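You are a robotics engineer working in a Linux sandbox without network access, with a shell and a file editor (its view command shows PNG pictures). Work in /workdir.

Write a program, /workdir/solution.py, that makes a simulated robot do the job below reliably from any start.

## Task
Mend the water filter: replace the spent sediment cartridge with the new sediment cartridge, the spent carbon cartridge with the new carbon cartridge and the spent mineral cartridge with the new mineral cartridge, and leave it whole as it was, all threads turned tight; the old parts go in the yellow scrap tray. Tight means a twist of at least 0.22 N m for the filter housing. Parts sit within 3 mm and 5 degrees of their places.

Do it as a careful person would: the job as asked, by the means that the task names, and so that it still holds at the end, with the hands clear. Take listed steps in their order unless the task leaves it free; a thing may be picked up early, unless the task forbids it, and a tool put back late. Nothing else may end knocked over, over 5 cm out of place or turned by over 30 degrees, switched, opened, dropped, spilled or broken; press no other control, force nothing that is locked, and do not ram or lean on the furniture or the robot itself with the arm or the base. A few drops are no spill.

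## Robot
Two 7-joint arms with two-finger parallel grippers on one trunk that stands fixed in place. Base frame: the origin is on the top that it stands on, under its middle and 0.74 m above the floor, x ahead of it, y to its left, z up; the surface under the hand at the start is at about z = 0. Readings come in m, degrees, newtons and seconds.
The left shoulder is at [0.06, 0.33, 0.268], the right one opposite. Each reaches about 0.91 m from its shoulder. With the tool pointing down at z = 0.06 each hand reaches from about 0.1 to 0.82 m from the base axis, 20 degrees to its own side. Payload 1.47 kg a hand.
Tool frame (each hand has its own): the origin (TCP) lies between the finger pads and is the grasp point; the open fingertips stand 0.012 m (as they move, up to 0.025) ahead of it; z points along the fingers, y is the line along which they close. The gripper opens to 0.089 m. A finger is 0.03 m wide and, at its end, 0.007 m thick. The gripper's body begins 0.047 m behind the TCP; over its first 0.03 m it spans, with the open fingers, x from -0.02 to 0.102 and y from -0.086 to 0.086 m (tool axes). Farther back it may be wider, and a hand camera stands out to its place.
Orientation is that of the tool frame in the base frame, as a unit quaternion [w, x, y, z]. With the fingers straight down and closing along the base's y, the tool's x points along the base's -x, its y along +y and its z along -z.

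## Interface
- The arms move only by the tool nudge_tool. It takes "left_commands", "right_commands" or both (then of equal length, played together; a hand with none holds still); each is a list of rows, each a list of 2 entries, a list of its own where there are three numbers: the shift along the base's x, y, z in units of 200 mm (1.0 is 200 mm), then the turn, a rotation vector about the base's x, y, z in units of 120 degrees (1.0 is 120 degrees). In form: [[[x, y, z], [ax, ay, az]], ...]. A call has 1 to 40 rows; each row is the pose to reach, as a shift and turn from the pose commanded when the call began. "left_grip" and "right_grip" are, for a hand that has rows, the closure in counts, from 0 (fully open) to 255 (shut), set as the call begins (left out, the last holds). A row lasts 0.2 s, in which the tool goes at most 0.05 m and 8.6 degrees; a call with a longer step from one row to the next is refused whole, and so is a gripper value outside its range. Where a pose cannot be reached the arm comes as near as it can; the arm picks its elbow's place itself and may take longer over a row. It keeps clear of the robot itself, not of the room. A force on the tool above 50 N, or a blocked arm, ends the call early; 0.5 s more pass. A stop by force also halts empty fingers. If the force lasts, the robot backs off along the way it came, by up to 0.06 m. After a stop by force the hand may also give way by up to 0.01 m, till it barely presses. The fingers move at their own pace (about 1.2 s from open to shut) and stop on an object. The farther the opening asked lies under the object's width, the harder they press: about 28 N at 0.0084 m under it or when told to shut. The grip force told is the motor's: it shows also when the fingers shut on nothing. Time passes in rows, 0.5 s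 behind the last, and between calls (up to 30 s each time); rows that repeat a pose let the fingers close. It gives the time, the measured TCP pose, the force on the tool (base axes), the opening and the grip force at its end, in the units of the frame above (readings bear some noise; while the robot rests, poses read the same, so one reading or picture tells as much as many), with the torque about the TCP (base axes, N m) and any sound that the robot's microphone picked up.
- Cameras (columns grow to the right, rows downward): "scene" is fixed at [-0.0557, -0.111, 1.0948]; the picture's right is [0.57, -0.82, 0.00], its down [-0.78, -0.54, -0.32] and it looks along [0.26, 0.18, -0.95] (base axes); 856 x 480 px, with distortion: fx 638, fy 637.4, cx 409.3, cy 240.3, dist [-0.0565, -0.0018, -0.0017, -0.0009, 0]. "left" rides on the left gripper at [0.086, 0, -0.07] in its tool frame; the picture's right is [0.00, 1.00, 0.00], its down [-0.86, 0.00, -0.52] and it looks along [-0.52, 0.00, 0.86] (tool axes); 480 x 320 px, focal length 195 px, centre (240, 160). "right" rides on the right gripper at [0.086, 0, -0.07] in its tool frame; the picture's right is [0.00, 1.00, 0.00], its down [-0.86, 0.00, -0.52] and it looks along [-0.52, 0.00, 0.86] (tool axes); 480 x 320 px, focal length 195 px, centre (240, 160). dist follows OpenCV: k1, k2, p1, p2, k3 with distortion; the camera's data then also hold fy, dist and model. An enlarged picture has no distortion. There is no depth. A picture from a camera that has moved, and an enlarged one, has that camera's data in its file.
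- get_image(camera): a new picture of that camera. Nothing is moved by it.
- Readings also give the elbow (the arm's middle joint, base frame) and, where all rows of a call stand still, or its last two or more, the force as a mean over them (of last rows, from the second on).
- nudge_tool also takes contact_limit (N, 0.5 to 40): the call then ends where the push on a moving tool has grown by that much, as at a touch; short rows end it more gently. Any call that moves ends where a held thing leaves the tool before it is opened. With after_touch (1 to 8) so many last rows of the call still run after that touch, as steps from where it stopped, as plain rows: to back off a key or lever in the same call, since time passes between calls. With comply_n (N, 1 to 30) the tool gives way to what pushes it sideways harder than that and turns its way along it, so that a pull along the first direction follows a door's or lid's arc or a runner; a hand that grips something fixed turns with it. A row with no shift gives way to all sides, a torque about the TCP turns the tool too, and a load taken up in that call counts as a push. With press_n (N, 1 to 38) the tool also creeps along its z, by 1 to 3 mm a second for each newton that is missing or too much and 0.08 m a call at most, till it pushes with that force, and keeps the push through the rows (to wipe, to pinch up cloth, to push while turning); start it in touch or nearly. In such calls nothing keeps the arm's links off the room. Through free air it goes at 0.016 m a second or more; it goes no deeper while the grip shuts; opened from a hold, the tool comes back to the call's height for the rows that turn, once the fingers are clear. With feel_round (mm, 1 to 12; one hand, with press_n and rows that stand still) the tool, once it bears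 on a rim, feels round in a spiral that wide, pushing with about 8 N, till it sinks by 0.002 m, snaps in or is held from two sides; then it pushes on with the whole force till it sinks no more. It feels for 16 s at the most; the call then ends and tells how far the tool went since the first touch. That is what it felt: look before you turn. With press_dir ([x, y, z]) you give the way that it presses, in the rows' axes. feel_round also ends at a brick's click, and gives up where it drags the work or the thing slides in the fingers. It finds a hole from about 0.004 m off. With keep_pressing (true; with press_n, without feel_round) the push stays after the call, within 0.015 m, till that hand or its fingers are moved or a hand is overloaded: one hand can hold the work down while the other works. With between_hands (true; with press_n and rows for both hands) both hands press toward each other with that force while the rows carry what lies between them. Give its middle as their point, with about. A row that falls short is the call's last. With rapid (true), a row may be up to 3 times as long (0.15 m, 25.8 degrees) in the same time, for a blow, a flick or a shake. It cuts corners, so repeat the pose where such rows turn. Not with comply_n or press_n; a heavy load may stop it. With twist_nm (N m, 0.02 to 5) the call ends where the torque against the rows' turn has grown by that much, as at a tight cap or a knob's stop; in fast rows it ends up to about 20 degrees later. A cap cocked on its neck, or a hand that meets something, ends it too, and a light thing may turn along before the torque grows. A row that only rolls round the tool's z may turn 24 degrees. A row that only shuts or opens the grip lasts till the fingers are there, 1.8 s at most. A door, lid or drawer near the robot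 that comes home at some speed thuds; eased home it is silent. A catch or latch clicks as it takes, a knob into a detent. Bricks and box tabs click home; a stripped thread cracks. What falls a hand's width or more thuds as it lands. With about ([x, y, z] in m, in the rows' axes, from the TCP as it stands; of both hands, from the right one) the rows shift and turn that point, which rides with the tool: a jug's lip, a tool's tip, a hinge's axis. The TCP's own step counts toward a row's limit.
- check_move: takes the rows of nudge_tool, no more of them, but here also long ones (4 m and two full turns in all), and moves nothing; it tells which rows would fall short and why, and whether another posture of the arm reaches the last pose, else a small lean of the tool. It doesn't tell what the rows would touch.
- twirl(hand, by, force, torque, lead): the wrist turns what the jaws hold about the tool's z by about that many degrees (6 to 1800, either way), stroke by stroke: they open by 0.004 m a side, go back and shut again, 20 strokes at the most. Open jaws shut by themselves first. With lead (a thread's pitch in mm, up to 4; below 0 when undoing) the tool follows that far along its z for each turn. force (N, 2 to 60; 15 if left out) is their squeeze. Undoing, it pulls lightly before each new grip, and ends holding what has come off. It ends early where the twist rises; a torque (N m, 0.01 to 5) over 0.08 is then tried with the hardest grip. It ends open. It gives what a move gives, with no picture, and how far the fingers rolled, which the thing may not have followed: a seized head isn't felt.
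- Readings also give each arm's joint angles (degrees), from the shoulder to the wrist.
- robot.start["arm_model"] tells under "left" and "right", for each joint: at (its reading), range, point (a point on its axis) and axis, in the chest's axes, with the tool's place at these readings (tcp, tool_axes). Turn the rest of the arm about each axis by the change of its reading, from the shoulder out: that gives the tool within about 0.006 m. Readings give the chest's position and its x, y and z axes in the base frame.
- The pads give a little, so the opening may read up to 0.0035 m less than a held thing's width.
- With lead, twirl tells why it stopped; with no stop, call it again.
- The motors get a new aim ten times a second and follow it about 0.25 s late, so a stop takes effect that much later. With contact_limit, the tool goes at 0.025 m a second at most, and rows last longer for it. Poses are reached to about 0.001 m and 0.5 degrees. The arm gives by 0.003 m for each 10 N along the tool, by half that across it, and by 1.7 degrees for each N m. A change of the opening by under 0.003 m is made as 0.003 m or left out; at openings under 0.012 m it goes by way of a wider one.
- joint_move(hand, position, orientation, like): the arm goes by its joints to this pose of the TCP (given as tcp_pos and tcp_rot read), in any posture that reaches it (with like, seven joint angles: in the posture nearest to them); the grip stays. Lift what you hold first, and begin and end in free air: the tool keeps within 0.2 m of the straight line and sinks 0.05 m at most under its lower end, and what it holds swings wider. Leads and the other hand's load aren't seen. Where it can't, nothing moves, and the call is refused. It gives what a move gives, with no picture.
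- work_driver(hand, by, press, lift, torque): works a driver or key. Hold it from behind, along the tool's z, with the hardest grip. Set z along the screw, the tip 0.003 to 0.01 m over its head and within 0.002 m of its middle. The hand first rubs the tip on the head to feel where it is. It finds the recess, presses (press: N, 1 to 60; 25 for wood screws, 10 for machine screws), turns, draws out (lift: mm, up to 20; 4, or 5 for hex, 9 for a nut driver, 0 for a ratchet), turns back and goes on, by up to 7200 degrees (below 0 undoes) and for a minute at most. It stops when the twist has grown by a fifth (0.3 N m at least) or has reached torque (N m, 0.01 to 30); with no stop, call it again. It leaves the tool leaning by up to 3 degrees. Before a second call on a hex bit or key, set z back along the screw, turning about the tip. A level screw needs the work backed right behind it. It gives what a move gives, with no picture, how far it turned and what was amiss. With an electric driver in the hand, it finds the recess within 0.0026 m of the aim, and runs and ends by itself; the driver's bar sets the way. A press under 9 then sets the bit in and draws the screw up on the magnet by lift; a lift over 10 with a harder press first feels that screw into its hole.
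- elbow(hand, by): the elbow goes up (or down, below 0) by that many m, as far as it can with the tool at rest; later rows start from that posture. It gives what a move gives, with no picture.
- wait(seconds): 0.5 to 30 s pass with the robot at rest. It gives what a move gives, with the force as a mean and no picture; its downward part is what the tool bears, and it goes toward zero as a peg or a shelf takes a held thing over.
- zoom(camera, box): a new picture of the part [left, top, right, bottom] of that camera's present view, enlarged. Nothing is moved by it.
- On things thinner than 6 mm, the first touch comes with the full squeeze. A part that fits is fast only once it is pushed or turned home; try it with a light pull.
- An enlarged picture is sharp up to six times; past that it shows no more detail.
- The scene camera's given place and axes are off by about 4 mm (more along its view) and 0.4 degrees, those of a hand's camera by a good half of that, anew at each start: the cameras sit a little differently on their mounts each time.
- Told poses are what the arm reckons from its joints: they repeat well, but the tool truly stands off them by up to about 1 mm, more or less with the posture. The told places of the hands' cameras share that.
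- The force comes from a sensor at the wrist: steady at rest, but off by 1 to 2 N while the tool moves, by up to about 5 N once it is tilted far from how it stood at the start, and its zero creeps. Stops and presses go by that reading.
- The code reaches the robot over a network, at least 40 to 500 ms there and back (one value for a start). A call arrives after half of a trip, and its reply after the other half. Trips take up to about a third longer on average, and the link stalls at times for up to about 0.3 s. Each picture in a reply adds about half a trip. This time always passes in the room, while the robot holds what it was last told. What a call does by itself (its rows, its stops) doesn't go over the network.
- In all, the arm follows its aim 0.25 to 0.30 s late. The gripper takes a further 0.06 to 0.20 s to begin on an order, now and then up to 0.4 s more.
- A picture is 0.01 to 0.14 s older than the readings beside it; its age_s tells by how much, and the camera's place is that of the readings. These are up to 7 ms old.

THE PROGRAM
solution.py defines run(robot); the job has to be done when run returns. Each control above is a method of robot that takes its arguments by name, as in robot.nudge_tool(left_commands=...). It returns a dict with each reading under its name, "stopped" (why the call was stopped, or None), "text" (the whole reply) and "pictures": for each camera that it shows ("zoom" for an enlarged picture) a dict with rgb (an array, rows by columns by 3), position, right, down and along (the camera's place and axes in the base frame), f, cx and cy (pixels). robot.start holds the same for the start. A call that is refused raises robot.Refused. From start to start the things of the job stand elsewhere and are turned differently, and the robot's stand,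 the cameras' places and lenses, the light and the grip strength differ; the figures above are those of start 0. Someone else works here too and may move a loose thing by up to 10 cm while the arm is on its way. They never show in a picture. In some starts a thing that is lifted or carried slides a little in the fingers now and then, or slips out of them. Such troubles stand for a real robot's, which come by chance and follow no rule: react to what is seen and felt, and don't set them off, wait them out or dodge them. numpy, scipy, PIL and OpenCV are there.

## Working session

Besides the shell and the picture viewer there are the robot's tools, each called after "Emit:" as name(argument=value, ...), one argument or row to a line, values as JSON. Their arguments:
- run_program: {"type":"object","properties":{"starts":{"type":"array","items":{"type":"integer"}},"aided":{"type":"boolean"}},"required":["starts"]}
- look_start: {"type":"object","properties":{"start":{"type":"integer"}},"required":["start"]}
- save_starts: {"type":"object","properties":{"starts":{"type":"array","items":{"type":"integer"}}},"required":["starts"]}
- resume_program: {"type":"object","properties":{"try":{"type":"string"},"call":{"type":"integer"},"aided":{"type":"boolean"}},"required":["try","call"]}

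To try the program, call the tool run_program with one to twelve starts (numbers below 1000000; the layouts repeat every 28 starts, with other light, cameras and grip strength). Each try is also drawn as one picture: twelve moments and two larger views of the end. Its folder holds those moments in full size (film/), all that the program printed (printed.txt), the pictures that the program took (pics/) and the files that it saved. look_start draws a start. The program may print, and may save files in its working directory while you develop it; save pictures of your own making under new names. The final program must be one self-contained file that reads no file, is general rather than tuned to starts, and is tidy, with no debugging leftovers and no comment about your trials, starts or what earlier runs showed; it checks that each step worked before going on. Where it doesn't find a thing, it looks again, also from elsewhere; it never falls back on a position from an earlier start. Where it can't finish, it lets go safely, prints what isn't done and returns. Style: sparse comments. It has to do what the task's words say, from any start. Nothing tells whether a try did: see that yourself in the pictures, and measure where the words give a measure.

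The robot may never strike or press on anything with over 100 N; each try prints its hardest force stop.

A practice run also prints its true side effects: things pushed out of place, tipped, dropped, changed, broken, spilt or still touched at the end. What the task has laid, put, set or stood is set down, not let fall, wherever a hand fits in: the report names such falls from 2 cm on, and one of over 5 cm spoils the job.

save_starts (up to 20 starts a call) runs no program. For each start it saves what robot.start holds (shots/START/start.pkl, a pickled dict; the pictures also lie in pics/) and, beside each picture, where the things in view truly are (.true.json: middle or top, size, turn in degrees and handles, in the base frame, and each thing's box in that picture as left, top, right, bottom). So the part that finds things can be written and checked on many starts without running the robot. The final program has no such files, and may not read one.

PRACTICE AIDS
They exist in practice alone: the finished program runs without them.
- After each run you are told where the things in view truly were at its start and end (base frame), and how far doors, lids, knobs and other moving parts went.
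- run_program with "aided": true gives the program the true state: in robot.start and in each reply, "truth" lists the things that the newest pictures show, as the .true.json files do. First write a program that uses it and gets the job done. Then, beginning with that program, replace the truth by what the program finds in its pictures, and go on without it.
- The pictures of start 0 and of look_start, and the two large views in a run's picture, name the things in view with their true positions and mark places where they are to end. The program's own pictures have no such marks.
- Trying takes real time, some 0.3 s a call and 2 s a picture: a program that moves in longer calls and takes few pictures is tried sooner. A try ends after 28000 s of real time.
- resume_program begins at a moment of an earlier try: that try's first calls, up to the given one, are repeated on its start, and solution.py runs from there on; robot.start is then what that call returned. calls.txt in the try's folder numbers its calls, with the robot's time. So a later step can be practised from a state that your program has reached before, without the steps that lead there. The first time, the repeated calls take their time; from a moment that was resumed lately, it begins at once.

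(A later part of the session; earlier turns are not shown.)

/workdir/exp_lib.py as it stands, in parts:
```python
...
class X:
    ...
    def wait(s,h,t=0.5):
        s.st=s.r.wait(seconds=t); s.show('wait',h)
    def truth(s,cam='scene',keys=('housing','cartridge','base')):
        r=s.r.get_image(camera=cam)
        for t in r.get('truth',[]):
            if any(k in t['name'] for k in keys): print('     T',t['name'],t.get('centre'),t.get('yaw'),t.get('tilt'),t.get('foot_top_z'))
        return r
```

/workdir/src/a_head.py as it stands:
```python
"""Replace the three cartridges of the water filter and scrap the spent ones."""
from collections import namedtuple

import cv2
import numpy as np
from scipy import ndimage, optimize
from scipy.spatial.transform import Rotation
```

View /workdir/pics/prof.png

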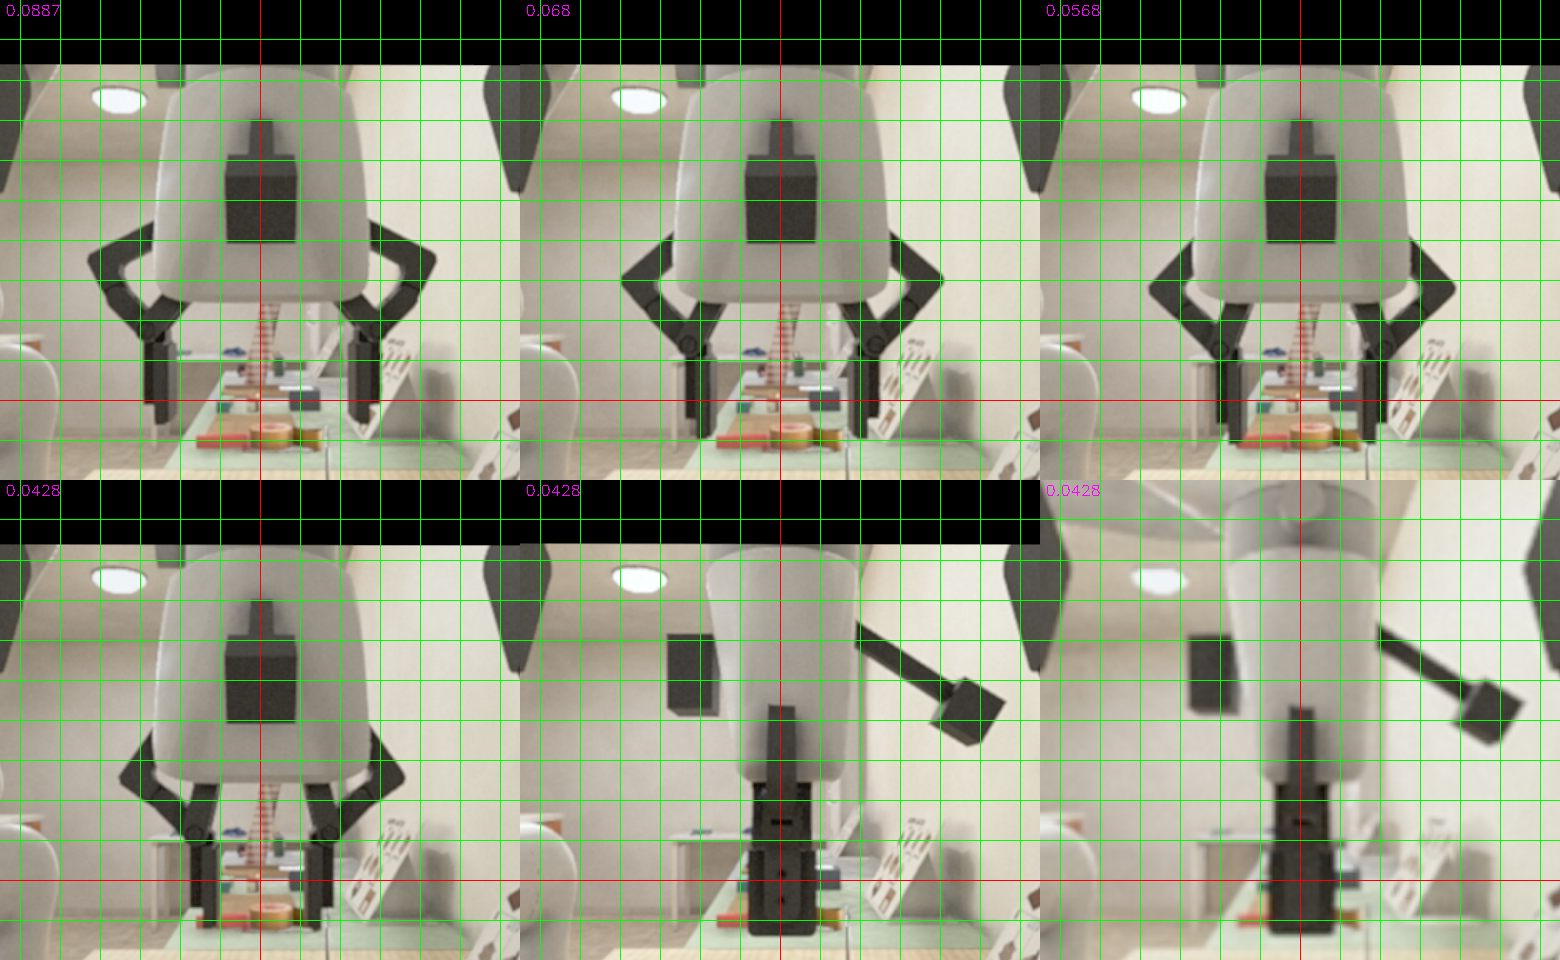

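```bash
cd /workdir && cat > src/b_hand.py <<'E'

# ---------------------------------------------------------------- hands

# yaw turns the downward tool about z and is not wrapped; pitch raises the camera's side.
Pose = namedtuple("Pose", "pos yaw pitch")
FULL_GAP = 0.0889


class Failed(Exception):
    pass


def pose(x, y, z, yaw, pitch=0.0):
    return Pose(np.array([x, y, z], float), float(yaw), float(pitch))


def at_height(p, z):
    return pose(p.pos[0], p.pos[1], z, p.yaw, p.pitch)


def raised(p, by):
    return at_height(p, p.pos[2] + by)


def turn_of(p):
    return Rotation.from_euler("ZY", [p.yaw, 180.0 + p.pitch], degrees=True)


def wrap(angle):
    return (angle + 180.0) % 360.0 - 180.0


def heading(angle):
    return np.array([np.cos(np.radians(angle)), np.sin(np.radians(angle))])


def angle_of(v):
    return np.degrees(np.arctan2(v[1], v[0]))


def dist(a, b):
    return float(np.linalg.norm(np.subtract(a, b)))


class Hand:
    """One arm. Its twist (yaw less the bearing from its column) stays clear of the wrist's ends."""

    def __init__(self, robot, name):
        self.robot, self.name = robot, name
        self.side = 1.0 if name == "left" else -1.0
        self.column = np.array(robot.start["arm_model"][name]["point"][0][:2])
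        self.reply = robot.start
        self.pose = self.measured()
        self.resting = False

    def read(self, key):
        return np.array(self.reply[f"{self.name}_{key}"], float)

    @property
    def gap(self):
        return float(self.read("finger_gap"))

    def bearing(self, xy):
        return angle_of(np.asarray(xy)[:2] - self.column)

    def radius(self, xy):
        return dist(np.asarray(xy)[:2], self.column)

    def aim(self, xy, z, twist, pitch=0.0):
        return pose(xy[0], xy[1], z, self.bearing(xy) + self.side * twist, pitch)

    def measured(self):
        pos, (w, x, y, z) = self.read("tcp_pos"), self.read("tcp_rot")
        axes = Rotation.from_quat([x, y, z, w]).as_matrix()
        yaw = angle_of(axes[:2, 1]) - 90.0
        near = self.aim(pos, 0.0, 180.0 + self.read("joint angles")[6]).yaw
        pitch = np.degrees(np.arctan2(axes[2, 0], -axes[2, 2]))
        return Pose(pos, near + wrap(yaw - near), pitch)

    def rows(self, poses):
        back = turn_of(self.pose).inv()
        return [[((p.pos - self.pose.pos) / 0.2).tolist(),
                 ((turn_of(p) * back).as_rotvec(degrees=True) / 120.0).tolist()] for p in poses]

    def play(self, poses, gap=None, **options):
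        """Sends poses as rows; False if the hand was stopped or fell short."""
        self.resting = False
        if gap is not None:
            options[f"{self.name}_grip"] = int(round(255 * (1 - min(gap, FULL_GAP) / FULL_GAP)))
        for i in range(0, len(poses), 40):
            part = poses[i:i + 40]
            self.reply = self.robot.nudge_tool(**{f"{self.name}_commands": self.rows(part)}, **options)
            now = self.measured()
            if self.reply["stopped"] or dist(now.pos, part[-1].pos) > 0.006:
                self.pose = now
                return False
            self.pose = part[-1]
        return True

    def move(self, *stops, step=0.035, turn=8.0, **options):
        """Goes through the stops in straight lines, easing in and out."""
        points = np.array([[*p.pos, p.yaw, p.pitch] for p in (self.pose, *stops)])
        legs = np.diff(points, axis=0)
        cost = np.maximum(np.linalg.norm(legs[:, :3], axis=1) / step, np.hypot(legs[:, 3], legs[:, 4]) / turn)
        marks = np.concatenate([[0.0], np.cumsum(cost + 1e-9)])
        count = int(np.ceil(marks[-1])) + 2
        pace = np.minimum(1.0, np.minimum(np.arange(1, count + 1), np.arange(count, 0, -1)) / 2.5)
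        pace = pace if pace.sum() >= marks[-1] else np.insert(pace, count // 2, 1.0)
        times = np.cumsum(pace) / pace.sum() * marks[-1]
        path = np.column_stack([np.interp(times, marks, c) for c in points.T])
        return self.play([pose(*row) for row in path], **options)

    def grip(self, gap):
        self.play([self.pose], gap=gap)
        return self.gap

    def route(self, start, goal, height):
        """Stops that rise to the height, swing round the own column and sink to the goal."""
        a, b = at_height(start, max(height, start.pos[2])), at_height(goal, max(height, goal.pos[2]))
        twists = [p.yaw - self.bearing(p.pos) for p in (a, b)]
        nearest = min(self.radius(a.pos), self.radius(b.pos), 0.24)
        stops = [a]
        for t in np.linspace(0, 1, 7)[1:-1]:
            pos = a.pos + t * (b.pos - a.pos)
            pos[:2] = self.column + max(nearest, self.radius(pos)) * heading(self.bearing(pos))
            yaw = self.bearing(pos) + twists[0] + t * (twists[1] - twists[0])
            stops.append(Pose(pos, yaw, a.pitch + t * (b.pitch - a.pitch)))
        return stops + [b, goal]

    def travel(self, goal, height, **options):
        return self.move(*self.route(self.pose, goal, height), **options)

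    def reaches(self, goals, height):
        stops = [self.pose]
        for goal in goals:
            stops += self.route(stops[-1], goal, height)
        try:
            reply = self.robot.check_move(**{f"{self.name}_commands": self.rows(stops[1:])})
        except self.robot.Refused:
            return False
        return "short" not in reply["text"]

    def rest(self, xy):
        """Waits high up with the elbow drawn in, away from any wall at the side."""
        if self.resting:
            return
        goal = self.aim(xy, 0.40, 180.0)
        self.travel(goal, 0.30)
        swing = -self.side * self.bearing(xy) - (30.0 if self.side < 0 else 0.0)
        if abs(self.read("joint angles")[0] - swing) > 10.0:
            x, y, z, w = turn_of(goal).as_quat()
            like = [swing, -44.0, 12.0 if self.side < 0 else 0.0, 124.0, 4.0, 100.0, -5.0]
            try:
                self.reply = self.robot.joint_move(hand=self.name, position=goal.pos.tolist(),
                                                   orientation=[w, x, y, z], like=like)
                self.pose = self.measured()
            except self.robot.Refused:
                pass
        self.resting = True
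E
python3 - <<'E'
# sign check of q1 against bearing, from logged survey postures
print("left bearing 7 -> q1 -7.6 (q3 0) ; left bearing -32 -> q1 ~ +30: q1=-bearing; right: q1=+bearing")
E
cat runs/009_start2/printed.txt | head -24
```

```text
left bearing 7 -> q1 -7.6 (q3 0) ; left bearing -32 -> q1 ~ +30: q1=-bearing; right: q1=+bearing
right None [ 0.397 -0.47   0.293] -360 [ 0.038  -0.2389  0.551 ] [-59.7 -26.3  30.6 127.7  13.5  75.8 144.9] None
right True [ 0.3  -0.36  0.4 ] -187 [-0.099 -0.298  0.517] [-10.6 -43.2   1.9 124.4   1.3  98.6  -2.2] None
left None [ 0.463 -0.001  0.376] 0 [0.142  0.2691 0.5479] [  32.3   10.     8.2   80.4   -1.4   89.7 -139.6] None
left True [0.3  0.36 0.4 ] 187 [-0.1     0.3009  0.517 ] [ -9.8 -43.3   1.5 124.4   1.   98.6  -1.5] None
left True [0.3  0.33 0.37] 90 [-0.1031  0.408   0.5051] [ 22.  -47.1 -12.3 130.4  -8.9  95.8 -77.7] None
left True [0.3  0.33 0.37] 270 [-0.086   0.2059  0.4961] [-35.1 -49.5  19.2 129.8  14.4  97.9  69.6] None
left True [0.32 0.06 0.37] 210 [-0.049   0.255   0.5349] [-18.2 -32.5  46.1 111.8  22.8  91.9  53.8] None
left True [0.32 0.06 0.37] 60 [-0.008   0.326   0.5581] [ 15.1 -21.9  24.2 113.1   8.9  87.  -82.7] None
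left True [0.3  0.36 0.4 ] 187 [-0.0849  0.2482  0.5149] [-26.4 -44.   10.1 124.    7.5  99.5 -10.6] None
right True [ 0.3  -0.33  0.37] -90 [-0.1031 -0.3999  0.5071] [ 19.9 -46.6 -11.3 130.3  -8.   95.6 -78.5] None
right True [ 0.3  -0.33  0.37] -270 [-0.0839 -0.2001  0.494 ] [-36.8 -50.   19.9 129.7  15.1  98.2  68.7] None
right True [ 0.32 -0.06  0.37] -210 [-0.0509 -0.25    0.5321] [-19.7 -33.4  46.7 111.9  23.6  92.2  52.9] None
right True [ 0.32 -0.06  0.37] -60 [-0.0109 -0.3218  0.557 ] [ 12.7 -22.4  26.  113.2   9.8  87.  -83.6] None
right True [ 0.3  -0.36  0.4 ] -187 [-0.0842 -0.2439  0.514 ] [-27.4 -44.1  10.8 124.    7.7  99.6 -11. ] None
left True [ 0.32  -0.12   0.235] 0 [0.1341 0.2571 0.547 ] [  27.9   11.3   35.   104.    -7.2   67.  -114.6] None
left True [ 0.32  -0.12   0.235] 120 [0.126  0.253  0.5481] [ 36.8  10.2  25.1 104.2  -4.8  66.7   3.6] None
left True [ 0.32  -0.12   0.235] 240 [0.1199 0.25   0.5481] [ 44.7   9.7  16.4 104.4  -2.9  66.4 121.9] None
left True [0.3  0.36 0.4 ] 187 [-0.0839  0.4511  0.4981] [ 34.2 -48.6 -21.2 123.3 -15.8 102.5  23.3] None
right True [ 0.32  -0.32   0.235] -58 [-0.1009 -0.3742  0.5141] [  12.5  -44.2   -8.4  151.9   -6.    72.3 -113.7] None
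right True [ 0.32  -0.32   0.235] -178 [-0.101  -0.2619  0.509 ] [-18.1 -45.6  16.5 151.6  12.   73.3 -12.1] None
right True [ 0.32  -0.32   0.235] -298 [-0.065  -0.138   0.4581] [-48.9 -58.1  38.  149.8  31.7  83.2  87. ] None
right True [ 0.3  -0.36  0.4 ] -187 [-0.0929 -0.2751  0.517 ] [-17.9 -43.2   5.9 124.    4.   99.1  -6.2] None
```

```bash
cd /workdir && cat > src/c_room.py <<'E'

# ---------------------------------------------------------------- clearance

# An upright obstacle: in plan, all that lies within radius of the line from a to b.
Post = namedtuple("Post", "a b radius top")
MAST = [Post((0.0, 0.0), (-0.1, 0.0), 0.052, 0.12), Post((-0.02, 0.0), (-0.08, 0.0), 0.035, 1.0)]


def gripper_points(p, gap):
    s = gap / 2
    corner = [(0.015, s + 0.007, 0.022), (0.015, s + 0.015, 0.012), (0.015, s + 0.017, -0.022),
              (0.008, s + 0.033, -0.039), (0.008, s + 0.049, -0.054), (0.022, 0.05, -0.048),
              (0.022, 0.02, -0.048), (0.035, 0.035, -0.16)]
    camera = [(0.075, -0.078), (0.1, -0.066), (0.113, -0.09), (0.055, -0.1), (-0.057, -0.082)]
    points = [(i * x, j * y, z) for x, y, z in corner for i in (-1, 1) for j in (-1, 1)]
    points += [(x, y, z) for x, z in camera for y in (-0.02, 0.0, 0.02)]
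    return p.pos + turn_of(p).apply(points)


def beside(xy, post):
    a, line = np.asarray(post.a), np.subtract(post.b, post.a)
    along = np.clip((xy - a) @ line / (line @ line + 1e-12), 0.0, 1.0)
    return np.linalg.norm(xy - a - along[..., None] * line, axis=-1) - post.radius


def clearance(points, posts):
    least = points[:, 2].min()
    for post in posts:
        side, above = beside(points[:, :2], post), points[:, 2] - post.top
        least = min(least, np.where(np.minimum(side, above) > 0, np.hypot(side, above), np.maximum(side, above)).min())
    return least
E
cat > src/dev_job.py <<'E'

import pickle, time
STAGES=("sediment","carbon","mineral")
DECK=0.03
class Part:
    def __init__(s,name,radius,height,depth,xy,foot):
        s.name,s.radius,s.height,s.depth,s.xy,s.foot=name,radius,height,depth,np.array(xy[:2],float),foot
    @property
    def top(s): return s.foot+s.height
    def post(s): return Post(s.xy,s.xy,s.radius,s.top)
class Lost(Exception): pass
LOG=open('log.txt','w')
def log(*a): print(*a,file=LOG,flush=True)
class Job:
    def __init__(s,robot):
        s.robot=robot; s.L,s.R=Hand(robot,'left'),Hand(robot,'right'); s.hands=(s.L,s.R)
        s.shots=[]; s.truth={}; s.elbow=[0,0]
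        s.homes={s.L:(0.26,0.52),s.R:(0.32,-0.33)}
        orig=robot.nudge_tool
        def nudge(**kw):
            r=orig(**kw); h='left' if 'left_commands' in kw else 'right'
            s.elbow[0]=min(s.elbow[0],r['right_elbow'][1])
            extra=[l for l in r['text'].split('\n') if not l.startswith(('left_','right_','time_s','chest','head pan'))]
            log(f"  {r['time_s']} {h[0]} n={len(kw[h+'_commands'])} p={r[h+'_tcp_pos']} F={r[h+'_wrist_force']} T={r[h+'_ft_torque']} g={r[h+'_finger_gap']} el={r[h+'_elbow']} q7={r[h+'_joint angles'][6]}",{k:v for k,v in kw.items() if 'comm' not in k},r['stopped'] or '',' | '.join(extra))
            return r
        class P:
            def __getattr__(_,k): return nudge if k=='nudge_tool' else getattr(robot,k)
        s.L.robot=s.R.robot=P()
    def shot(s,h,tag,box=None):
        r=s.robot.get_image(camera=h.name) if box is None else s.robot.zoom(camera=h.name,box=box)
        p=dict(list(r['pictures'].values())[0]); p.update(hand=h.name,tag=tag,pose=tuple(h.measured()),gap=h.gap,truth=r.get('truth',[])); s.shots.append(p)
        s.note(r); return p['truth']
    def note(s,r):
        for t in r.get('truth',[]):
            if 'centre' not in t: continue
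            key=t['name']
            if key=='filter housing':
                if not hasattr(s,'housings'): key+=str(round(t['centre'][1],2))
                else: continue
            if key in s.truth and dist(s.truth[key]['centre'],t['centre'])>0.003: log('   truth',key,s.truth[key]['centre'],'->',t['centre'],t['tilt'])
            s.truth[key]=t
    def survey(s):
        s.note(s.robot.start)
        for h in (s.R,s.L): h.rest(s.homes[h])
        for h,views in ((s.L,((0.30,0.33,90),(0.30,0.33,270),(0.32,0.06,210),(0.32,0.06,60))),(s.R,((0.30,0.33,90),(0.30,0.33,270),(0.32,0.06,210),(0.32,0.06,60)))):
            for x,y,yaw in views:
                h.travel(pose(x,y*h.side,0.37,yaw*h.side),0.37); s.shot(h,'survey')
            h.rest(s.homes[h])
        hs=sorted([t['centre'] for k,t in s.truth.items() if k.startswith('filter housing')],key=lambda c:-c[1])
        s.seats=[np.array(c[:2]) for c in hs]
        s.housings=[Part('filter housing',0.029,0.122,0.010,c,DECK) for c in s.seats]
        s.spent=[Part(f'spent {n} cartridge',0.0215,0.1,0.016,c,DECK) for n,c in zip(STAGES,s.seats)]
        s.new=[Part(f'new {n} cartridge',0.0215,0.1,0.016,s.truth[f'new {n} cartridge']['centre'],0) for n in STAGES]
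        s.parts=s.housings+s.spent+s.new
        row=(s.seats[2]-s.seats[0])/0.2; back=np.array([-row[1],row[0]]); tap=s.seats[2]+0.075*row
        s.fixed=MAST+[Post(h.column,h.column,0.065,0.4) for h in s.hands]+[Post(s.seats[0]-0.015*row,s.seats[2]+0.055*row,0.065,0.04),Post(tap+0.03*back,tap-0.045*back,0.006,0.177)]
        s.homes[s.R]=(0.32,float(np.clip(s.seats[2][1]-0.35,-0.52,-0.33))); s.R.resting=False
        for h,c in ((s.L,s.seats[0]),(s.R,s.seats[2])):
            s.use(h)
            for tw in (90,270):
                h.travel(h.aim(c,0.152+0.08,tw),0.235); s.shot(h,'calib',[160,90,320,210])
    def leaflet(s):
        t=s.truth['water filter leaflet']; c=np.array(t['centre'][:2]); u=heading(t['yaw']); v=np.array([-u[1],u[0]])
        return [Post(c+v*d-0.21*u,c+v*d+0.21*u,0.02,(d+0.11)*1.37) for d in (-0.08,-0.04,0,0.04,0.08)]
    def posts(s,but):
        return s.fixed+s.leaflet()+[p.post() for p in s.parts if dist(p.xy,but)>0.01]
    def use(s,h):
        for o in s.hands:
            if o is not h: o.rest(s.homes[o])
    def grips(s,h,part,xy,foot,pitch):
        posts=[p for p in s.posts(xy) if dist(p.a,part.xy)>0.001]; out=[]
        for tw in range(75,301,15):
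            p=h.aim(xy,foot+part.height-part.depth,tw,pitch)
            r=h.radius(p.pos-turn_of(p).apply([0,0,0.25]))
            room=clearance(gripper_points(p,2*part.radius+0.02),posts)
            if room>0.003 and 0.158<r<0.665:
                out.append((min(room,0.025)-3e-5*abs(tw-180)-0.02*max(0,r-0.45)-0.1*max(0,0.2-r),p))
        return sorted(out,key=lambda o:-o[0])[:2]
    def plan(s,part,goals,foot,hands=None):
        plans=[]
        for h in hands or s.hands:
            for pitch in (0,-12,-22,15):
                A=s.grips(h,part,part.xy,part.foot,pitch)
                if not A: continue
                for xy,cost in goals:
                    for sb,b in s.grips(h,part,xy,foot,pitch):
                        for sa,a in A: plans.append((sa+sb-cost-0.0012*abs(pitch)+0.002*h.side,h,a,b))
        for sc,h,a,b in sorted(plans,key=lambda o:-o[0])[:14]:
            s.use(h)
            ok=h.reaches([a,b],0.195+part.height-part.depth)
            log('plan',part.name,h.name,round(sc,4),a,b,ok)
            if ok: return h,a,b
        raise Failed('no way for '+part.name)
    def spots(s,part,near):
        out=[]; t=s.truth['yellow scrap tray']; c=np.array(t['centre'][:2]); v=heading(t['yaw']+90)
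        posts=s.posts((9,9))+[Post(c-0.05*v,c+0.05*v,0.09,0.035)]
        for x in np.arange(0.05,0.6,0.02):
            for y in np.arange(s.seats[2][1]-0.3,s.seats[0][1]+0.14,0.02):
                xy=np.array([x,y]); room=min(beside(xy,p) for p in posts)-part.radius
                if room>0.025: out.append((xy,0.05*dist(xy,near)+0.3*max(0,0.075-room)))
        return sorted(out,key=lambda o:o[1])[:12]
    def seen(s,truth,part):
        c=[t for t in truth if t['name']==part.name and 'centre' in t]
        if part in s.housings: c=[t for t in c if all(dist(t['centre'][:2],o.xy)>0.01 for o in s.housings if o is not part)]
        return c[0] if c else None
    def inhand(s,h,part,tag):
        t=s.seen(s.shot(h,tag,[150,110,330,300]),part); m=h.measured()
        log('INHAND',tag,part.name,t and (np.round(turn_of(m).inv().apply(np.array(t['centre'])-m.pos),4),t['tilt'],t['yaw']),h.gap)
        return t
    def pick(s,h,part,a):
        wide=2*part.radius+0.022
        h.travel(at_height(a,part.top+0.08),0.235,gap=wide)
        s.shot(h,'hoverwide '+part.name)
        t=s.seen(s.shot(h,'hover '+part.name,[160,90,320,210]),part)
        if t is None or dist(t['centre'][:2],part.xy)>0.004:
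            t=s.seen(s.shots[-2]['truth'],part) or s.seen(s.robot.get_image(camera='scene')['truth'],part)
            print('MOVED',part.name,part.xy,t); part.xy=np.array(t['centre'][:2]); return None
        a=pose(*t['centre'][:2],a.pos[2],a.yaw,a.pitch)
        if not h.move(at_height(a,part.top+0.03)) or not h.move(a,contact_limit=5): raise Lost('touch on descent '+part.name)
        return a
    def close(s,h,part):
        g=h.grip(0.0)
        if abs(g-2*part.radius)>0.004: raise Lost(f'gap {g} {part.name}')
    def deliver(s,h,part,b,foot):
        high=0.195+part.height-part.depth
        ok=h.move(at_height(h.pose,high)); s.inhand(h,part,'lifted')
        if not ok: raise Lost('lift '+part.name)
        ok=h.travel(at_height(b,high),high); t=s.inhand(h,part,'carried')
        if not ok: raise Lost('carry '+part.name)
        off=np.array(t['centre'])-h.pose.pos-[0,0,part.depth-part.height/2]
        if np.linalg.norm(off)>0.0025 or t['tilt']>1: print('SLID',part.name,np.round(off,4),t['tilt'])
        b=Pose(b.pos-off,b.yaw,b.pitch)
        first=0.145 if (foot>0.02 and part in s.housings) else foot+0.035
        ok=h.move(raised(b,first-foot))
        if ok: s.inhand(h,part,'low')
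        if not ok: raise Lost('lower '+part.name)
        h.move(raised(b,-0.004),contact_limit=4)
        log('SET',part.name,round(h.pose.pos[2]-b.pos[2],4))
        if h.pose.pos[2]-b.pos[2]>0.004: raise Lost('high '+part.name)
        part.xy,part.foot=b.pos[:2]+off[:2],foot
    def release(s,h,part):
        h.grip(2*part.radius+0.022); h.move(at_height(h.pose,part.top+0.08))
        t=s.seen(s.shot(h,'left '+part.name,[160,90,320,210]),part); log('LEFT',t)
    def transfer(s,part,goals,foot,hands=None):
        while True:
            h,a,b=s.plan(part,goals(),foot,hands)
            if s.pick(h,part,a): break
        s.close(h,part); s.deliver(h,part,b,foot); return h
    def unscrew(s,i):
        part=s.housings[i]; seat=s.seats[i]
        h=min(s.hands,key=lambda h:h.radius(seat)-0.03*h.side); s.use(h)
        lo,hi=sorted(h.aim(seat,0,tw).yaw for tw in (80,280)); z=part.top-0.008
        s.pick(h,part,pose(*seat,z,lo)); turned=0
        while True:
            s.close(h,part)
            h.move(pose(*seat,z+0.003*200/360,hi)); turned+=200
            if turned>500:
                f=h.read('wrist_force')[2]; h.play([raised(h.pose,0.003)]*2)
                pull=f-h.read('wrist_force')[2]; log('PULL',turned,pull)
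                if abs(pull)<3: break
                h.play([raised(h.pose,-0.003)])
            if turned>1500: raise Failed('stuck')
            z+=0.003*200/360; h.grip(0.068); h.move(pose(*seat,z,lo),turn=8.5)
        part.foot=0.036
        best=None
        for xy,cost in s.spots(part,seat):
            for sb,b in s.grips(h,part,xy,0.0,0):
                if best is None or sb-cost>best[0]: best=(sb-cost,b)
        s.deliver(h,part,best[1],0.0); s.release(h,part); return h
    def screw(s,i,h):
        part=s.housings[i]; seat=s.seats[i]
        s.transfer(part,lambda:[(seat,0)],0.036,[h])
        lo,hi=sorted(h.aim(seat,0,tw).yaw for tw in (80,280)); turned=0; xy=h.pose.pos[:2]
        while turned<1300:
            y0=h.pose.yaw; ok=h.move(pose(*xy,h.pose.pos[2]-0.003*(y0-lo)/360,lo),twist_nm=0.15); turned+=y0-h.pose.yaw
            log('STROKE',ok,turned,h.read('ft_torque'))
            h.grip(0.068)
            if not ok: break
            xy=seat; h.move(pose(*xy,0.15-0.003*turned/360,hi),turn=8.5); s.close(h,part)
        h.move(pose(*seat,0.144,(lo+hi)/2+20)); zero=h.read('ft_torque')[2]; s.close(h,part); y0=h.pose.yaw
        h.play([pose(*seat,0.144,y0-k) for k in range(1,41)],twist_nm=0.34)
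        tq=h.read('ft_torque')[2]-zero; turned+=y0-h.pose.yaw
        part.foot=DECK; s.release(h,part); t=s.seen(s.shots[-1]['truth'],part)
        print('tight',i,h.name,round(tq,2),round(turned),t['centre'],t['yaw'])
    def tray_goals(s,i):
        t=s.truth['yellow scrap tray']; c=np.array(t['centre'][:2]); v=heading(t['yaw']+90)
        return [(c+d*v+e*heading(t['yaw']),0) for d in (-0.065,0,0.065) for e in (0,) if all(dist(c+d*v,p.xy)>0.05 for p in s.spent)]
    def work(s):
        s.survey()
        for i in range(3):
            h=s.unscrew(i)
            s.release(s.transfer(s.spent[i],lambda:s.tray_goals(i),0.004,[s.R]),s.spent[i])
            s.release(s.transfer(s.new[i],lambda:[(s.seats[i],0)],DECK),s.new[i])
            s.screw(i,h)
            for h in s.hands: h.rest(s.homes[h])
def run(robot):
    j=Job(robot)
    try: j.work()
    except (Lost,Failed) as e:
        print('LOST',e,j.L.reply['stopped'],j.R.reply['stopped'])
        for h in j.hands: j.shot(h,'lost')
        robot.wait(seconds=3)
        for h in j.hands: j.shot(h,'lost')
        for t in robot.get_image(camera='scene')['truth']:
            if t.get('tilt'): print(t)
    finally:
        print('right elbow min y',j.elbow[0])
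        pickle.dump(j.shots,open('shots.pkl','wb'))
E
cat src/a_head.py src/b_hand.py src/c_room.py src/dev_job.py > solution.py; python3 -m py_compile solution.py
```

```text
(no output)
```

Emit:
run_program(
  starts=[4],
  aided=true,
)

```text
start 4: the program ran to its end; ended at 200 s after 87 calls; force stops 0; side effects: filter sediment old is still touched; picture: runs/011_start4/film.png
truly, at the start (base frame, m): new sediment cartridge middle [0.207, 0.341, 0.05], turned 113.0 degrees; new carbon cartridge middle [0.197, 0.119, 0.05], turned 22.0 degrees; new mineral cartridge middle [0.435, 0.165, 0.05], turned 138.0 degrees; filter housing middle [0.32, 0.18, 0.091], turned -90.0 degrees; filter housing middle [0.32, 0.08, 0.091], turned -90.0 degrees; filter housing middle [0.32, -0.02, 0.091], turned -90.0 degrees; spent sediment cartridge middle [0.32, 0.18, 0.08], turned -90.0 degrees; spent carbon cartridge middle [0.32, 0.08, 0.08], turned -90.0 degrees; spent mineral cartridge middle [0.32, -0.02, 0.08], turned -90.0 degrees; yellow scrap tray top [0.371, -0.242, 0.004], turned -83.0 degrees; water filter leaflet middle [0.601, -0.036, 0.133], turned -90.0 degrees; mill top board middle [0.31, 0.49, 0.017], turned -90.0 degrees; water filter base middle [0.32, 0.06, 0.088], turned -90.0 degrees; yellow scrap tray middle [0.371, -0.242, 0.018], turned -83.0 degrees; spindle bridge middle [0.425, 0.52, 0.01], turned -90.0 degrees; mill back wall middle [0.29, 0.595, 0.031], turned 0.0 degrees
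truly, at the end (base frame, m): new sediment cartridge middle [0.207, 0.341, 0.05], turned 113.0 degrees; new carbon cartridge middle [0.197, 0.119, 0.05], turned 22.0 degrees; new mineral cartridge middle [0.435, 0.165, 0.05], turned 138.0 degrees; filter housing middle [0.45, 0.3, 0.061], turned -84.0 degrees; filter housing middle [0.32, 0.08, 0.091], turned -90.0 degrees; filter housing middle [0.32, -0.02, 0.091], turned -90.0 degrees; spent sediment cartridge middle [0.311, -0.079, 0.245], turned -108.0 degrees; spent carbon cartridge middle [0.32, 0.08, 0.08], turned -90.0 degrees; spent mineral cartridge middle [0.32, -0.02, 0.08], turned -90.0 degrees; yellow scrap tray top [0.371, -0.242, 0.004], turned -83.0 degrees; water filter base middle [0.32, 0.06, 0.088], turned -90.0 degrees; yellow scrap tray middle [0.371, -0.242, 0.018], turned -83.0 degrees; water filter leaflet middle [0.601, -0.036, 0.133], turned -90.0 degrees; mill back wall middle [0.29, 0.595, 0.031], turned 0.0 degrees; mill side wall middle [0.29, 0.645, 0.031], turned -90.0 degrees; mill top board middle [0.31, 0.49, 0.017], turned -90.0 degrees
LOST carry spent sediment cartridge None stopped in row 11 (right hand): the arm was blocked (forearm on something outside); the commanded pose is now the measured one
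right elbow min y -0.476
```

```bash
cd /workdir; cut -c1-260 runs/011_start4/log.txt; cat runs/011_start4/calls.txt | tail -5
```

```text
  5.6 r n=25 p=[0.3202, -0.3305, 0.4] F=[-0.2, 0.1, 0.2] T=[-0.02, -0.02, 0.0] g=0.0888 el=[-0.072, -0.238, 0.518] q7=-15.4 {}  right joints allow a turn about the tool's z of: [270.0, -270.0]
  12.3 l n=30 p=[0.2601, 0.52, 0.3993] F=[0.0, -0.2, 0.2] T=[0.03, 0.01, 0.0] g=0.0888 el=[-0.086, 0.3059, 0.5261] q7=13.7 {}  left joints allow a turn about the tool's z of: [270.0, -260.0]
  18.2 l n=19 p=[0.2998, 0.3296, 0.3704] F=[0.1, -0.2, 0.0] T=[0.03, 0.02, 0.0] g=0.0888 el=[-0.112, 0.32, 0.511] q7=-91.6 {}  left joints allow a turn about the tool's z of: [190.0, -360.0]
  24.0 l n=25 p=[0.2999, 0.3299, 0.3701] F=[-0.1, -0.1, 0.0] T=[0.01, -0.01, -0.01] g=0.0888 el=[-0.025, 0.1171, 0.458] q7=52.3 {}  left joints allow a turn about the tool's z of: [360.0, -190.0]
  27.0 l n=11 p=[0.3196, 0.0596, 0.3699] F=[-0.1, 0.0, 0.1] T=[0.0, -0.01, 0.0] g=0.0888 el=[-0.0651, 0.1521, 0.4712] q7=36.2 {}  left joints allow a turn about the tool's z of: [240.0, -170.0]
  32.0 l n=21 p=[0.3201, 0.0604, 0.3703] F=[-0.2, -0.1, 0.3] T=[0.01, -0.02, 0.0] g=0.0888 el=[-0.036, 0.282, 0.5461] q7=-91.3 {}  left joints allow a turn about the tool's z of: [90.0, -320.0]
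  37.4 l n=23 p=[0.2597, 0.5203, 0.4001] F=[-0.1, -0.1, 0.0] T=[0.01, -0.01, 0.0] g=0.0888 el=[0.013, 0.1971, 0.5301] q7=-10.8 {}  left joints allow a turn about the tool's z of: [270.0, -260.0]
  41.9 r n=14 p=[0.3003, -0.3304, 0.3701] F=[0.1, 0.1, -0.1] T=[-0.01, 0.03, 0.0] g=0.0888 el=[-0.1109, -0.3262, 0.5122] q7=-90.9 {}  right joints allow a turn about the tool's z of: [360.0, -190.0]
   truth mill side wall [0.29, 0.645, 0.031] -> [0.29, 0.695, 0.031] 0
  47.7 r n=25 p=[0.3, -0.3299, 0.3708] F=[0.1, 0.2, 0.1] T=[-0.02, 0.04, 0.01] g=0.0888 el=[-0.032, -0.123, 0.4621] q7=53.3 {}  right joints allow a turn about the tool's z of: [190.0, -360.0]
   truth mill side wall [0.29, 0.695, 0.031] -> [0.29, 0.645, 0.031] 0
   truth mill side wall [0.29, 0.645, 0.031] -> [0.29, 0.695, 0.031] 0
  50.7 r n=11 p=[0.3199, -0.06, 0.37] F=[0.2, 0.1, -0.1] T=[-0.01, 0.03, 0.0] g=0.0888 el=[-0.0649, -0.1599, 0.478] q7=37.6 {}  right joints allow a turn about the tool's z of: [170.0, -240.0]
   truth mill side wall [0.29, 0.695, 0.031] -> [0.29, 0.645, 0.031] 0
  55.6 r n=21 p=[0.3199, -0.0598, 0.3697] F=[0.2, 0.1, -0.2] T=[0.0, 0.04, 0.0] g=0.0888 el=[-0.0339, -0.2871, 0.547] q7=-90.4 {}  right joints allow a turn about the tool's z of: [320.0, -90.0]
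  60.0 r n=18 p=[0.3198, -0.3303, 0.4] F=[0.4, 0.2, 0.2] T=[-0.03, 0.07, 0.01] g=0.0888 el=[-0.0541, -0.196, 0.508] q7=-22.9 {}  right joints allow a turn about the tool's z of: [270.0, -270.0]
  62.7 r n=4 p=[0.3205, -0.3704, 0.3997] F=[0.2, 0.2, 0.0] T=[-0.03, 0.03, 0.0] g=0.0888 el=[-0.0689, -0.258, 0.5261] q7=-8.6 {}  right joints allow a turn about the tool's z of: [270.0, -270.0]
  69.0 l n=23 p=[0.3204, 0.1792, 0.2324] F=[0.0, 0.0, 0.2] T=[0.0, 0.02, 0.0] g=0.0888 el=[-0.0679, 0.343, 0.5369] q7=-99.0 {}  left joints allow a turn about the tool's z of: [160.0, -280.0]
  74.7 l n=25 p=[0.3202, 0.1797, 0.2325] F=[0.0, -0.1, 0.0] T=[0.01, 0.02, 0.01] g=0.0888 el=[-0.1061, 0.1921, 0.473] q7=55.5 {}  left joints allow a turn about the tool's z of: [340.0, -100.0]
  78.5 l n=15 p=[0.26, 0.5202, 0.4001] F=[0.1, 0.2, 0.1] T=[-0.03, 0.03, 0.0] g=0.0888 el=[-0.0509, 0.255, 0.534] q7=3.9 {}  left joints allow a turn about the tool's z of: [270.0, -260.0]
  83.3 r n=21 p=[0.3196, -0.0196, 0.2322] F=[-0.1, 0.2, 0.1] T=[-0.03, -0.01, 0.0] g=0.0888 el=[0.022, -0.3109, 0.5629] q7=-97.2 {}  right joints allow a turn about the tool's z of: [310.0, -80.0]
  89.1 r n=25 p=[0.3195, -0.0198, 0.2319] F=[-0.2, 0.1, 0.1] T=[-0.02, -0.02, 0.01] g=0.0888 el=[-0.033, -0.252, 0.54] q7=68.9 {}  right joints allow a turn about the tool's z of: [130.0, -260.0]
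  92.9 r n=15 p=[0.3193, -0.3699, 0.4] F=[0.1, 0.0, 0.2] T=[-0.01, 0.03, 0.0] g=0.0888 el=[-0.0808, -0.3, 0.5282] q7=-1.3 {}  right joints allow a turn about the tool's z of: [270.0, -270.0]
  99.6 l n=24 p=[0.32, 0.179, 0.2318] F=[0.1, 0.0, 0.1] T=[0.0, 0.02, 0.0] g=0.08 el=[-0.0479, 0.3859, 0.5399] q7=-100.5 {'left_grip': 26}  left joints allow a turn about the tool's z of: [150.0, -320.0]
  101.3 l n=4 p=[0.3196, 0.1796, 0.1818] F=[0.0, 0.0, 0.2] T=[0.0, 0.0, 0.01] g=0.08 el=[-0.036, 0.3801, 0.5461] q7=-100.4 {}  left joints allow a turn about the tool's z of: [130.0, -320.0]
  103.4 l n=4 p=[0.32, 0.1797, 0.1435] F=[0.0, 0.0, 0.1] T=[0.0, -0.01, 0.0] g=0.08 el=[-0.0179, 0.3699, 0.5528] q7=-100.3 {'contact_limit': 5}  left joints allow a turn about the tool's z of: [130.0, -320.0]
  105.7 l n=1 p=[0.3187, 0.1804, 0.1438] F=[-4.4, 2.0, 1.4] T=[-0.04, -0.06, 0.0] g=0.0576 el=[-0.0178, 0.3699, 0.5518] q7=-100.3 {'left_grip': 255}  left joints allow a turn about the tool's z of: [130.0, -320.0]
  111.9 l n=28 p=[0.319, 0.1812, 0.1453] F=[-3.3, 5.4, 2.8] T=[0.12, 0.16, -0.03] g=0.0576 el=[-0.0659, 0.2749, 0.5321] q7=78.8 {}  left joints allow a turn about the tool's z of: [330.0, -120.0]
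  113.3 l n=1 p=[0.3189, 0.1813, 0.1452] F=[0.1, 0.0, 0.0] T=[0.01, 0.02, 0.01] g=0.068 el=[-0.0659, 0.2749, 0.5321] q7=78.7 {'left_grip': 60}  left joints allow a turn about the tool's z of: [330.0, -120.0]
  119.2 l n=26 p=[0.3202, 0.1798, 0.1459] F=[-0.1, 0.2, 0.2] T=[-0.03, -0.01, 0.0] g=0.0684 el=[-0.0163, 0.374, 0.552] q7=-100.0 {}  left joints allow a turn about the tool's z of: [130.0, -320.0]
  121.2 l n=1 p=[0.319, 0.1807, 0.1455] F=[-5.3, 3.3, 3.2] T=[-0.04, -0.06, 0.01] g=0.0572 el=[-0.017, 0.3749, 0.5521] q7=-100.0 {'left_grip': 255}  left joints allow a turn about the tool's z of: [130.0, -320.0]
  127.4 l n=28 p=[0.3192, 0.1811, 0.1472] F=[-3.1, 5.6, 3.0] T=[0.09, 0.25, -0.05] g=0.0572 el=[-0.0672, 0.2751, 0.532] q7=79.4 {}  left joints allow a turn about the tool's z of: [330.0, -120.0]
  129.1 l n=1 p=[0.3192, 0.1812, 0.1472] F=[0.2, 0.1, 0.1] T=[-0.02, 0.03, 0.0] g=0.0684 el=[-0.0672, 0.2751, 0.532] q7=79.4 {'left_grip': 60}  left joints allow a turn about the tool's z of: [330.0, -120.0]
  134.9 l n=26 p=[0.3203, 0.1796, 0.1477] F=[0.2, 0.0, 0.1] T=[0.0, 0.04, 0.01] g=0.0684 el=[-0.0161, 0.375, 0.5521] q7=-100.0 {}  left joints allow a turn about the tool's z of: [130.0, -320.0]
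  136.9 l n=1 p=[0.319, 0.1805, 0.1477] F=[-4.2, 2.8, 2.8] T=[0.08, 0.17, 0.01] g=0.0568 el=[-0.0171, 0.3749, 0.552] q7=-99.9 {'left_grip': 255}  left joints allow a turn about the tool's z of: [130.0, -320.0]
  143.2 l n=28 p=[0.3191, 0.1808, 0.1492] F=[-6.1, 7.3, 5.7] T=[0.15, -0.1, -0.04] g=0.0568 el=[-0.0681, 0.2761, 0.531] q7=79.0 {}  left joints allow a turn about the tool's z of: [330.0, -120.0]
  144.2 l n=2 p=[0.3192, 0.1809, 0.1493] F=[-3.5, 3.7, -3.1] T=[0.14, -0.09, -0.05] g=0.0568 el=[-0.0681, 0.2761, 0.531] q7=79.0 {}  left joints allow a turn about the tool's z of: [330.0, -120.0]
PULL 600 8.8
  145.1 l n=1 p=[0.3191, 0.1808, 0.1492] F=[-1.2, 4.0, -0.6] T=[-0.05, 0.41, 0.03] g=0.0568 el=[-0.069, 0.2759, 0.531] q7=79.3 {}  left joints allow a turn about the tool's z of: [330.0, -120.0]
  146.7 l n=1 p=[0.319, 0.1809, 0.1492] F=[0.1, -0.2, 0.0] T=[0.04, 0.03, 0.01] g=0.0676 el=[-0.069, 0.2759, 0.531] q7=79.4 {'left_grip': 60}  left joints allow a turn about the tool's z of: [330.0, -120.0]
  152.6 l n=26 p=[0.3204, 0.1793, 0.1489] F=[0.1, -0.1, 0.3] T=[0.02, 0.03, 0.01] g=0.0676 el=[-0.0178, 0.3762, 0.5521] q7=-99.5 {}  left joints allow a turn about the tool's z of: [130.0, -320.0]
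  154.4 l n=1 p=[0.3189, 0.1806, 0.149] F=[-4.7, 3.0, 3.2] T=[-0.02, -0.05, 0.01] g=0.0568 el=[-0.018, 0.377, 0.5511] q7=-99.5 {'left_grip': 255}  left joints allow a turn about the tool's z of: [130.0, -320.0]
  160.6 l n=28 p=[0.3197, 0.1807, 0.1506] F=[-1.8, 1.3, -1.2] T=[0.19, 0.26, 0.0] g=0.0568 el=[-0.066, 0.2759, 0.5319] q7=79.7 {}  left joints allow a turn about the tool's z of: [330.0, -120.0]
  161.7 l n=2 p=[0.3201, 0.1789, 0.1534] F=[0.3, -0.1, -0.8] T=[0.02, 0.05, 0.0] g=0.0568 el=[-0.069, 0.2769, 0.5309] q7=79.5 {}  left joints allow a turn about the tool's z of: [330.0, -120.0]
PULL 800 -0.3999999999999999
  164.0 l n=7 p=[0.3198, 0.18, 0.3071] F=[0.2, -0.1, -1.0] T=[0.02, 0.04, 0.0] g=0.0568 el=[-0.0928, 0.2792, 0.5179] q7=80.3 {}  left joints allow a turn about the tool's z of: [360.0, -120.0]
INHAND lifted filter housing (array([-0.0007,  0.0015,  0.0531]), 0, -10.0) 0.0568
  167.1 l n=12 p=[0.4503, 0.2998, 0.3064] F=[0.2, 0.0, -0.8] T=[-0.01, 0.02, 0.0] g=0.0568 el=[0.024, 0.3219, 0.5629] q7=-1.7 {}  left joints allow a turn about the tool's z of: [180.0, -230.0]
INHAND carried filter housing (array([0.0006, 0.0007, 0.0524]), 1, -84.0) 0.0568
  169.3 l n=7 p=[0.4488, 0.3005, 0.1493] F=[0.1, -0.2, -0.8] T=[0.02, 0.03, 0.0] g=0.0568 el=[0.066, 0.323, 0.5662] q7=-0.8 {}  left joints allow a turn about the tool's z of: [170.0, -180.0]
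INHAND low filter housing (array([0.0012, 0.0004, 0.0533]), 0, -84.0) 0.0568
  171.8 l n=4 p=[0.4497, 0.3002, 0.1137] F=[-0.2, -0.2, 0.8] T=[0.06, 0.06, 0.01] g=0.0568 el=[0.0879, 0.325, 0.564] q7=-0.2 {'contact_limit': 4} stopped in row 4 (left hand): the force on the tool changed by as much as was asked; the commanded pose now lies o
SET filter housing -0.0003
  173.3 l n=1 p=[0.4487, 0.3009, 0.1139] F=[0.4, -0.2, 0.3] T=[0.03, 0.07, 0.0] g=0.08 el=[0.0879, 0.325, 0.564] q7=-0.3 {'left_grip': 26}  left joints allow a turn about the tool's z of: [170.0, -170.0]
  174.9 l n=5 p=[0.4492, 0.3008, 0.2028] F=[0.1, -0.2, -0.1] T=[0.03, 0.01, 0.01] g=0.08 el=[0.0422, 0.3231, 0.5649] q7=-1.1 {}  left joints allow a turn about the tool's z of: [180.0, -180.0]
LEFT {'name': 'filter housing', 'centre': [0.45, 0.3, 0.061], 'size': [0.058, 0.058, 0.122], 'yaw': -84.0, 'tilt': 0, 'foot_top_z': [0.0, 0.122]}
  178.6 l n=14 p=[0.2591, 0.5211, 0.4003] F=[0.3, -0.1, 0.2] T=[0.03, 0.05, 0.0] g=0.08 el=[-0.0701, 0.2839, 0.5322] q7=9.2 {}  left joints allow a turn about the tool's z of: [270.0, -260.0]
plan spent sediment cartridge right 0.0456 Pose(pos=array([0.32 , 0.18 , 0.114]), yaw=-117.01266534793854, pitch=0.0) Pose(pos=array([ 0.3064845 , -0.24992151,  0.088     ]), yaw=-162.00192936724585, pitch=0.0) True
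  184.7 r n=20 p=[0.32, 0.18, 0.2104] F=[-0.6, -0.5, 0.5] T=[0.08, -0.07, 0.01] g=0.0648 el=[0.0411, -0.1408, 0.4981] q7=-19.2 {'right_grip': 69}  right joints allow a turn about the tool's z of: [210.0, -170.0]
  186.4 r n=4 p=[0.3198, 0.1793, 0.1601] F=[-0.3, -0.8, 0.3] T=[0.13, -0.03, 0.0] g=0.0648 el=[0.0372, -0.1291, 0.4861] q7=-21.5 {}  right joints allow a turn about the tool's z of: [210.0, -170.0]
  188.9 r n=4 p=[0.32, 0.1798, 0.1138] F=[-0.6, -1.1, 0.4] T=[0.16, -0.09, -0.01] g=0.0648 el=[0.0382, -0.116, 0.4742] q7=-23.1 {'contact_limit': 5}  right joints allow a turn about the tool's z of: [180.0, -170.0]
  190.9 r n=1 p=[0.3201, 0.1797, 0.114] F=[-0.5, -1.0, 0.5] T=[0.13, -0.07, -0.01] g=0.0424 el=[0.0382, -0.116, 0.4742] q7=-23.0 {'right_grip': 255}  right joints allow a turn about the tool's z of: [180.0, -170.0]
  192.9 r n=7 p=[0.3201, 0.1794, 0.28] F=[-0.3, -0.6, -0.4] T=[0.08, -0.02, 0.01] g=0.0424 el=[0.0501, -0.152, 0.506] q7=-16.9 {}  right joints allow a turn about the tool's z of: [210.0, -170.0]
   truth spent sediment cartridge [0.32, 0.18, 0.08] -> [0.32, 0.18, 0.245] 0
   truth mill side wall [0.29, 0.645, 0.031] -> [0.29, 0.695, 0.031] 0
INHAND lifted spent sediment cartridge (array([ 0.0003, -0.0004,  0.035 ]), 0, -90.0) 0.0424
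  195.8 r n=15 p=[0.3105, -0.0791, 0.2788] F=[-0.3, -0.8, -0.6] T=[0.1, -0.03, 0.0] g=0.0424 el=[0.1501, -0.476, 0.5109] q7=28.5 {} stopped in row 11 (right hand): the arm was blocked (forearm on something outside); the commanded pose is now the measured one r
   truth spent sediment cartridge [0.32, 0.18, 0.245] -> [0.311, -0.079, 0.245] 0
   truth mill side wall [0.29, 0.695, 0.031] -> [0.29, 0.645, 0.031] 0
INHAND carried spent sediment cartridge (array([0.0002, 0.0003, 0.0338]), 0, -108.0) 0.0424
83 196.1 s get_image
84 199.7 s wait
85 199.8 s get_image
86 200.0 s get_image
87 200.1 s get_image
```

```bash
cd /workdir && cat > src/dev_jm.py <<'E'

import time
def fk(model,q):
    p=np.array(model['tcp']); R=Rotation.from_matrix(np.array(model['tool_axes']).T); e=np.array(model['point'][3])
    for j in range(6,-1,-1):
        T=Rotation.from_rotvec(np.array(model['axis'][j])*np.radians(q[j]-model['at'][j])); c=np.array(model['point'][j])
        p=c+T.apply(p-c); R=T*R
        if j<3: e=c+T.apply(e-c)
    return p+[0,0,0.268],R,e+[0,0,0.268]
def run(robot):
    L,R=Hand(robot,'left'),Hand(robot,'right')
    def jm(h,xy,z,tw,pitch=0):
        g=h.aim(xy,z,tw,pitch); x,y,zz,w=turn_of(g).as_quat(); b=25 if h.side<0 else 0
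        q0=h.read('joint angles'); t0=h.reply['time_s']; r0=time.time()
        try: h.reply=robot.joint_move(hand=h.name,position=g.pos.tolist(),orientation=[w,x,y,zz],like=[-h.side*h.bearing(xy)-b,0,0.6*b,120,0.3*b,85,tw-180])
        except robot.Refused as e: print('refused',xy,e); return
        h.pose=h.measured(); q1=h.read('joint angles'); m=robot.start['arm_model'][h.name]
        F=[fk(m,q0+(q1-q0)*t) for t in np.linspace(0,1,11)]
        print(h.name[0],xy,z,tw,'t=%.1f real=%.1f'%(h.reply['time_s']-t0,time.time()-r0),q1,'el',h.read('elbow').round(2),'err',np.round(1000*(h.pose.pos-g.pos),1),round(h.pose.yaw-g.yaw,1),round(h.pose.pitch-pitch,1),'z %.3f..%.3f'%(min(f[0][2] for f in F),max(f[0][2] for f in F)),'tilt %.1f'%max(np.degrees(np.arccos(-f[1].as_matrix()[2,2])) for f in F),'ely %.2f'%min(f[2][1] for f in F),[l for l in h.reply['text'].split('\n') if not l.startswith(('left','right','time_s','chest','head pan'))])
    for h in (L,R): h.move(at_height(h.pose,0.40))
    jm(L,(0.26,0.52),0.4,180); jm(R,(0.32,-0.33),0.4,180)
    jm(R,(0.32,0.18),0.28,180); jm(R,(0.3,-0.25),0.28,180); jm(R,(0.32,-0.02),0.28,80); jm(R,(0.32,-0.02),0.28,280); jm(R,(0.22,-0.25),0.28,120);jm(R,(0.32,-0.33),0.4,180)
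    jm(L,(0.32,0.18),0.28,80); jm(L,(0.3,-0.25),0.28,280); jm(L,(0.207,0.341),0.28,180,-12); jm(L,(0.156,0.258),0.28,180,-22); jm(L,(0.32,-0.02),0.28,100,-22); jm(L,(0.05,0.13),0.28,180);  jm(L,(0.26,0.52),0.4,180)
E
cat src/a_head.py src/b_hand.py src/dev_jm.py > solution.py
```

```text
(no output)
```

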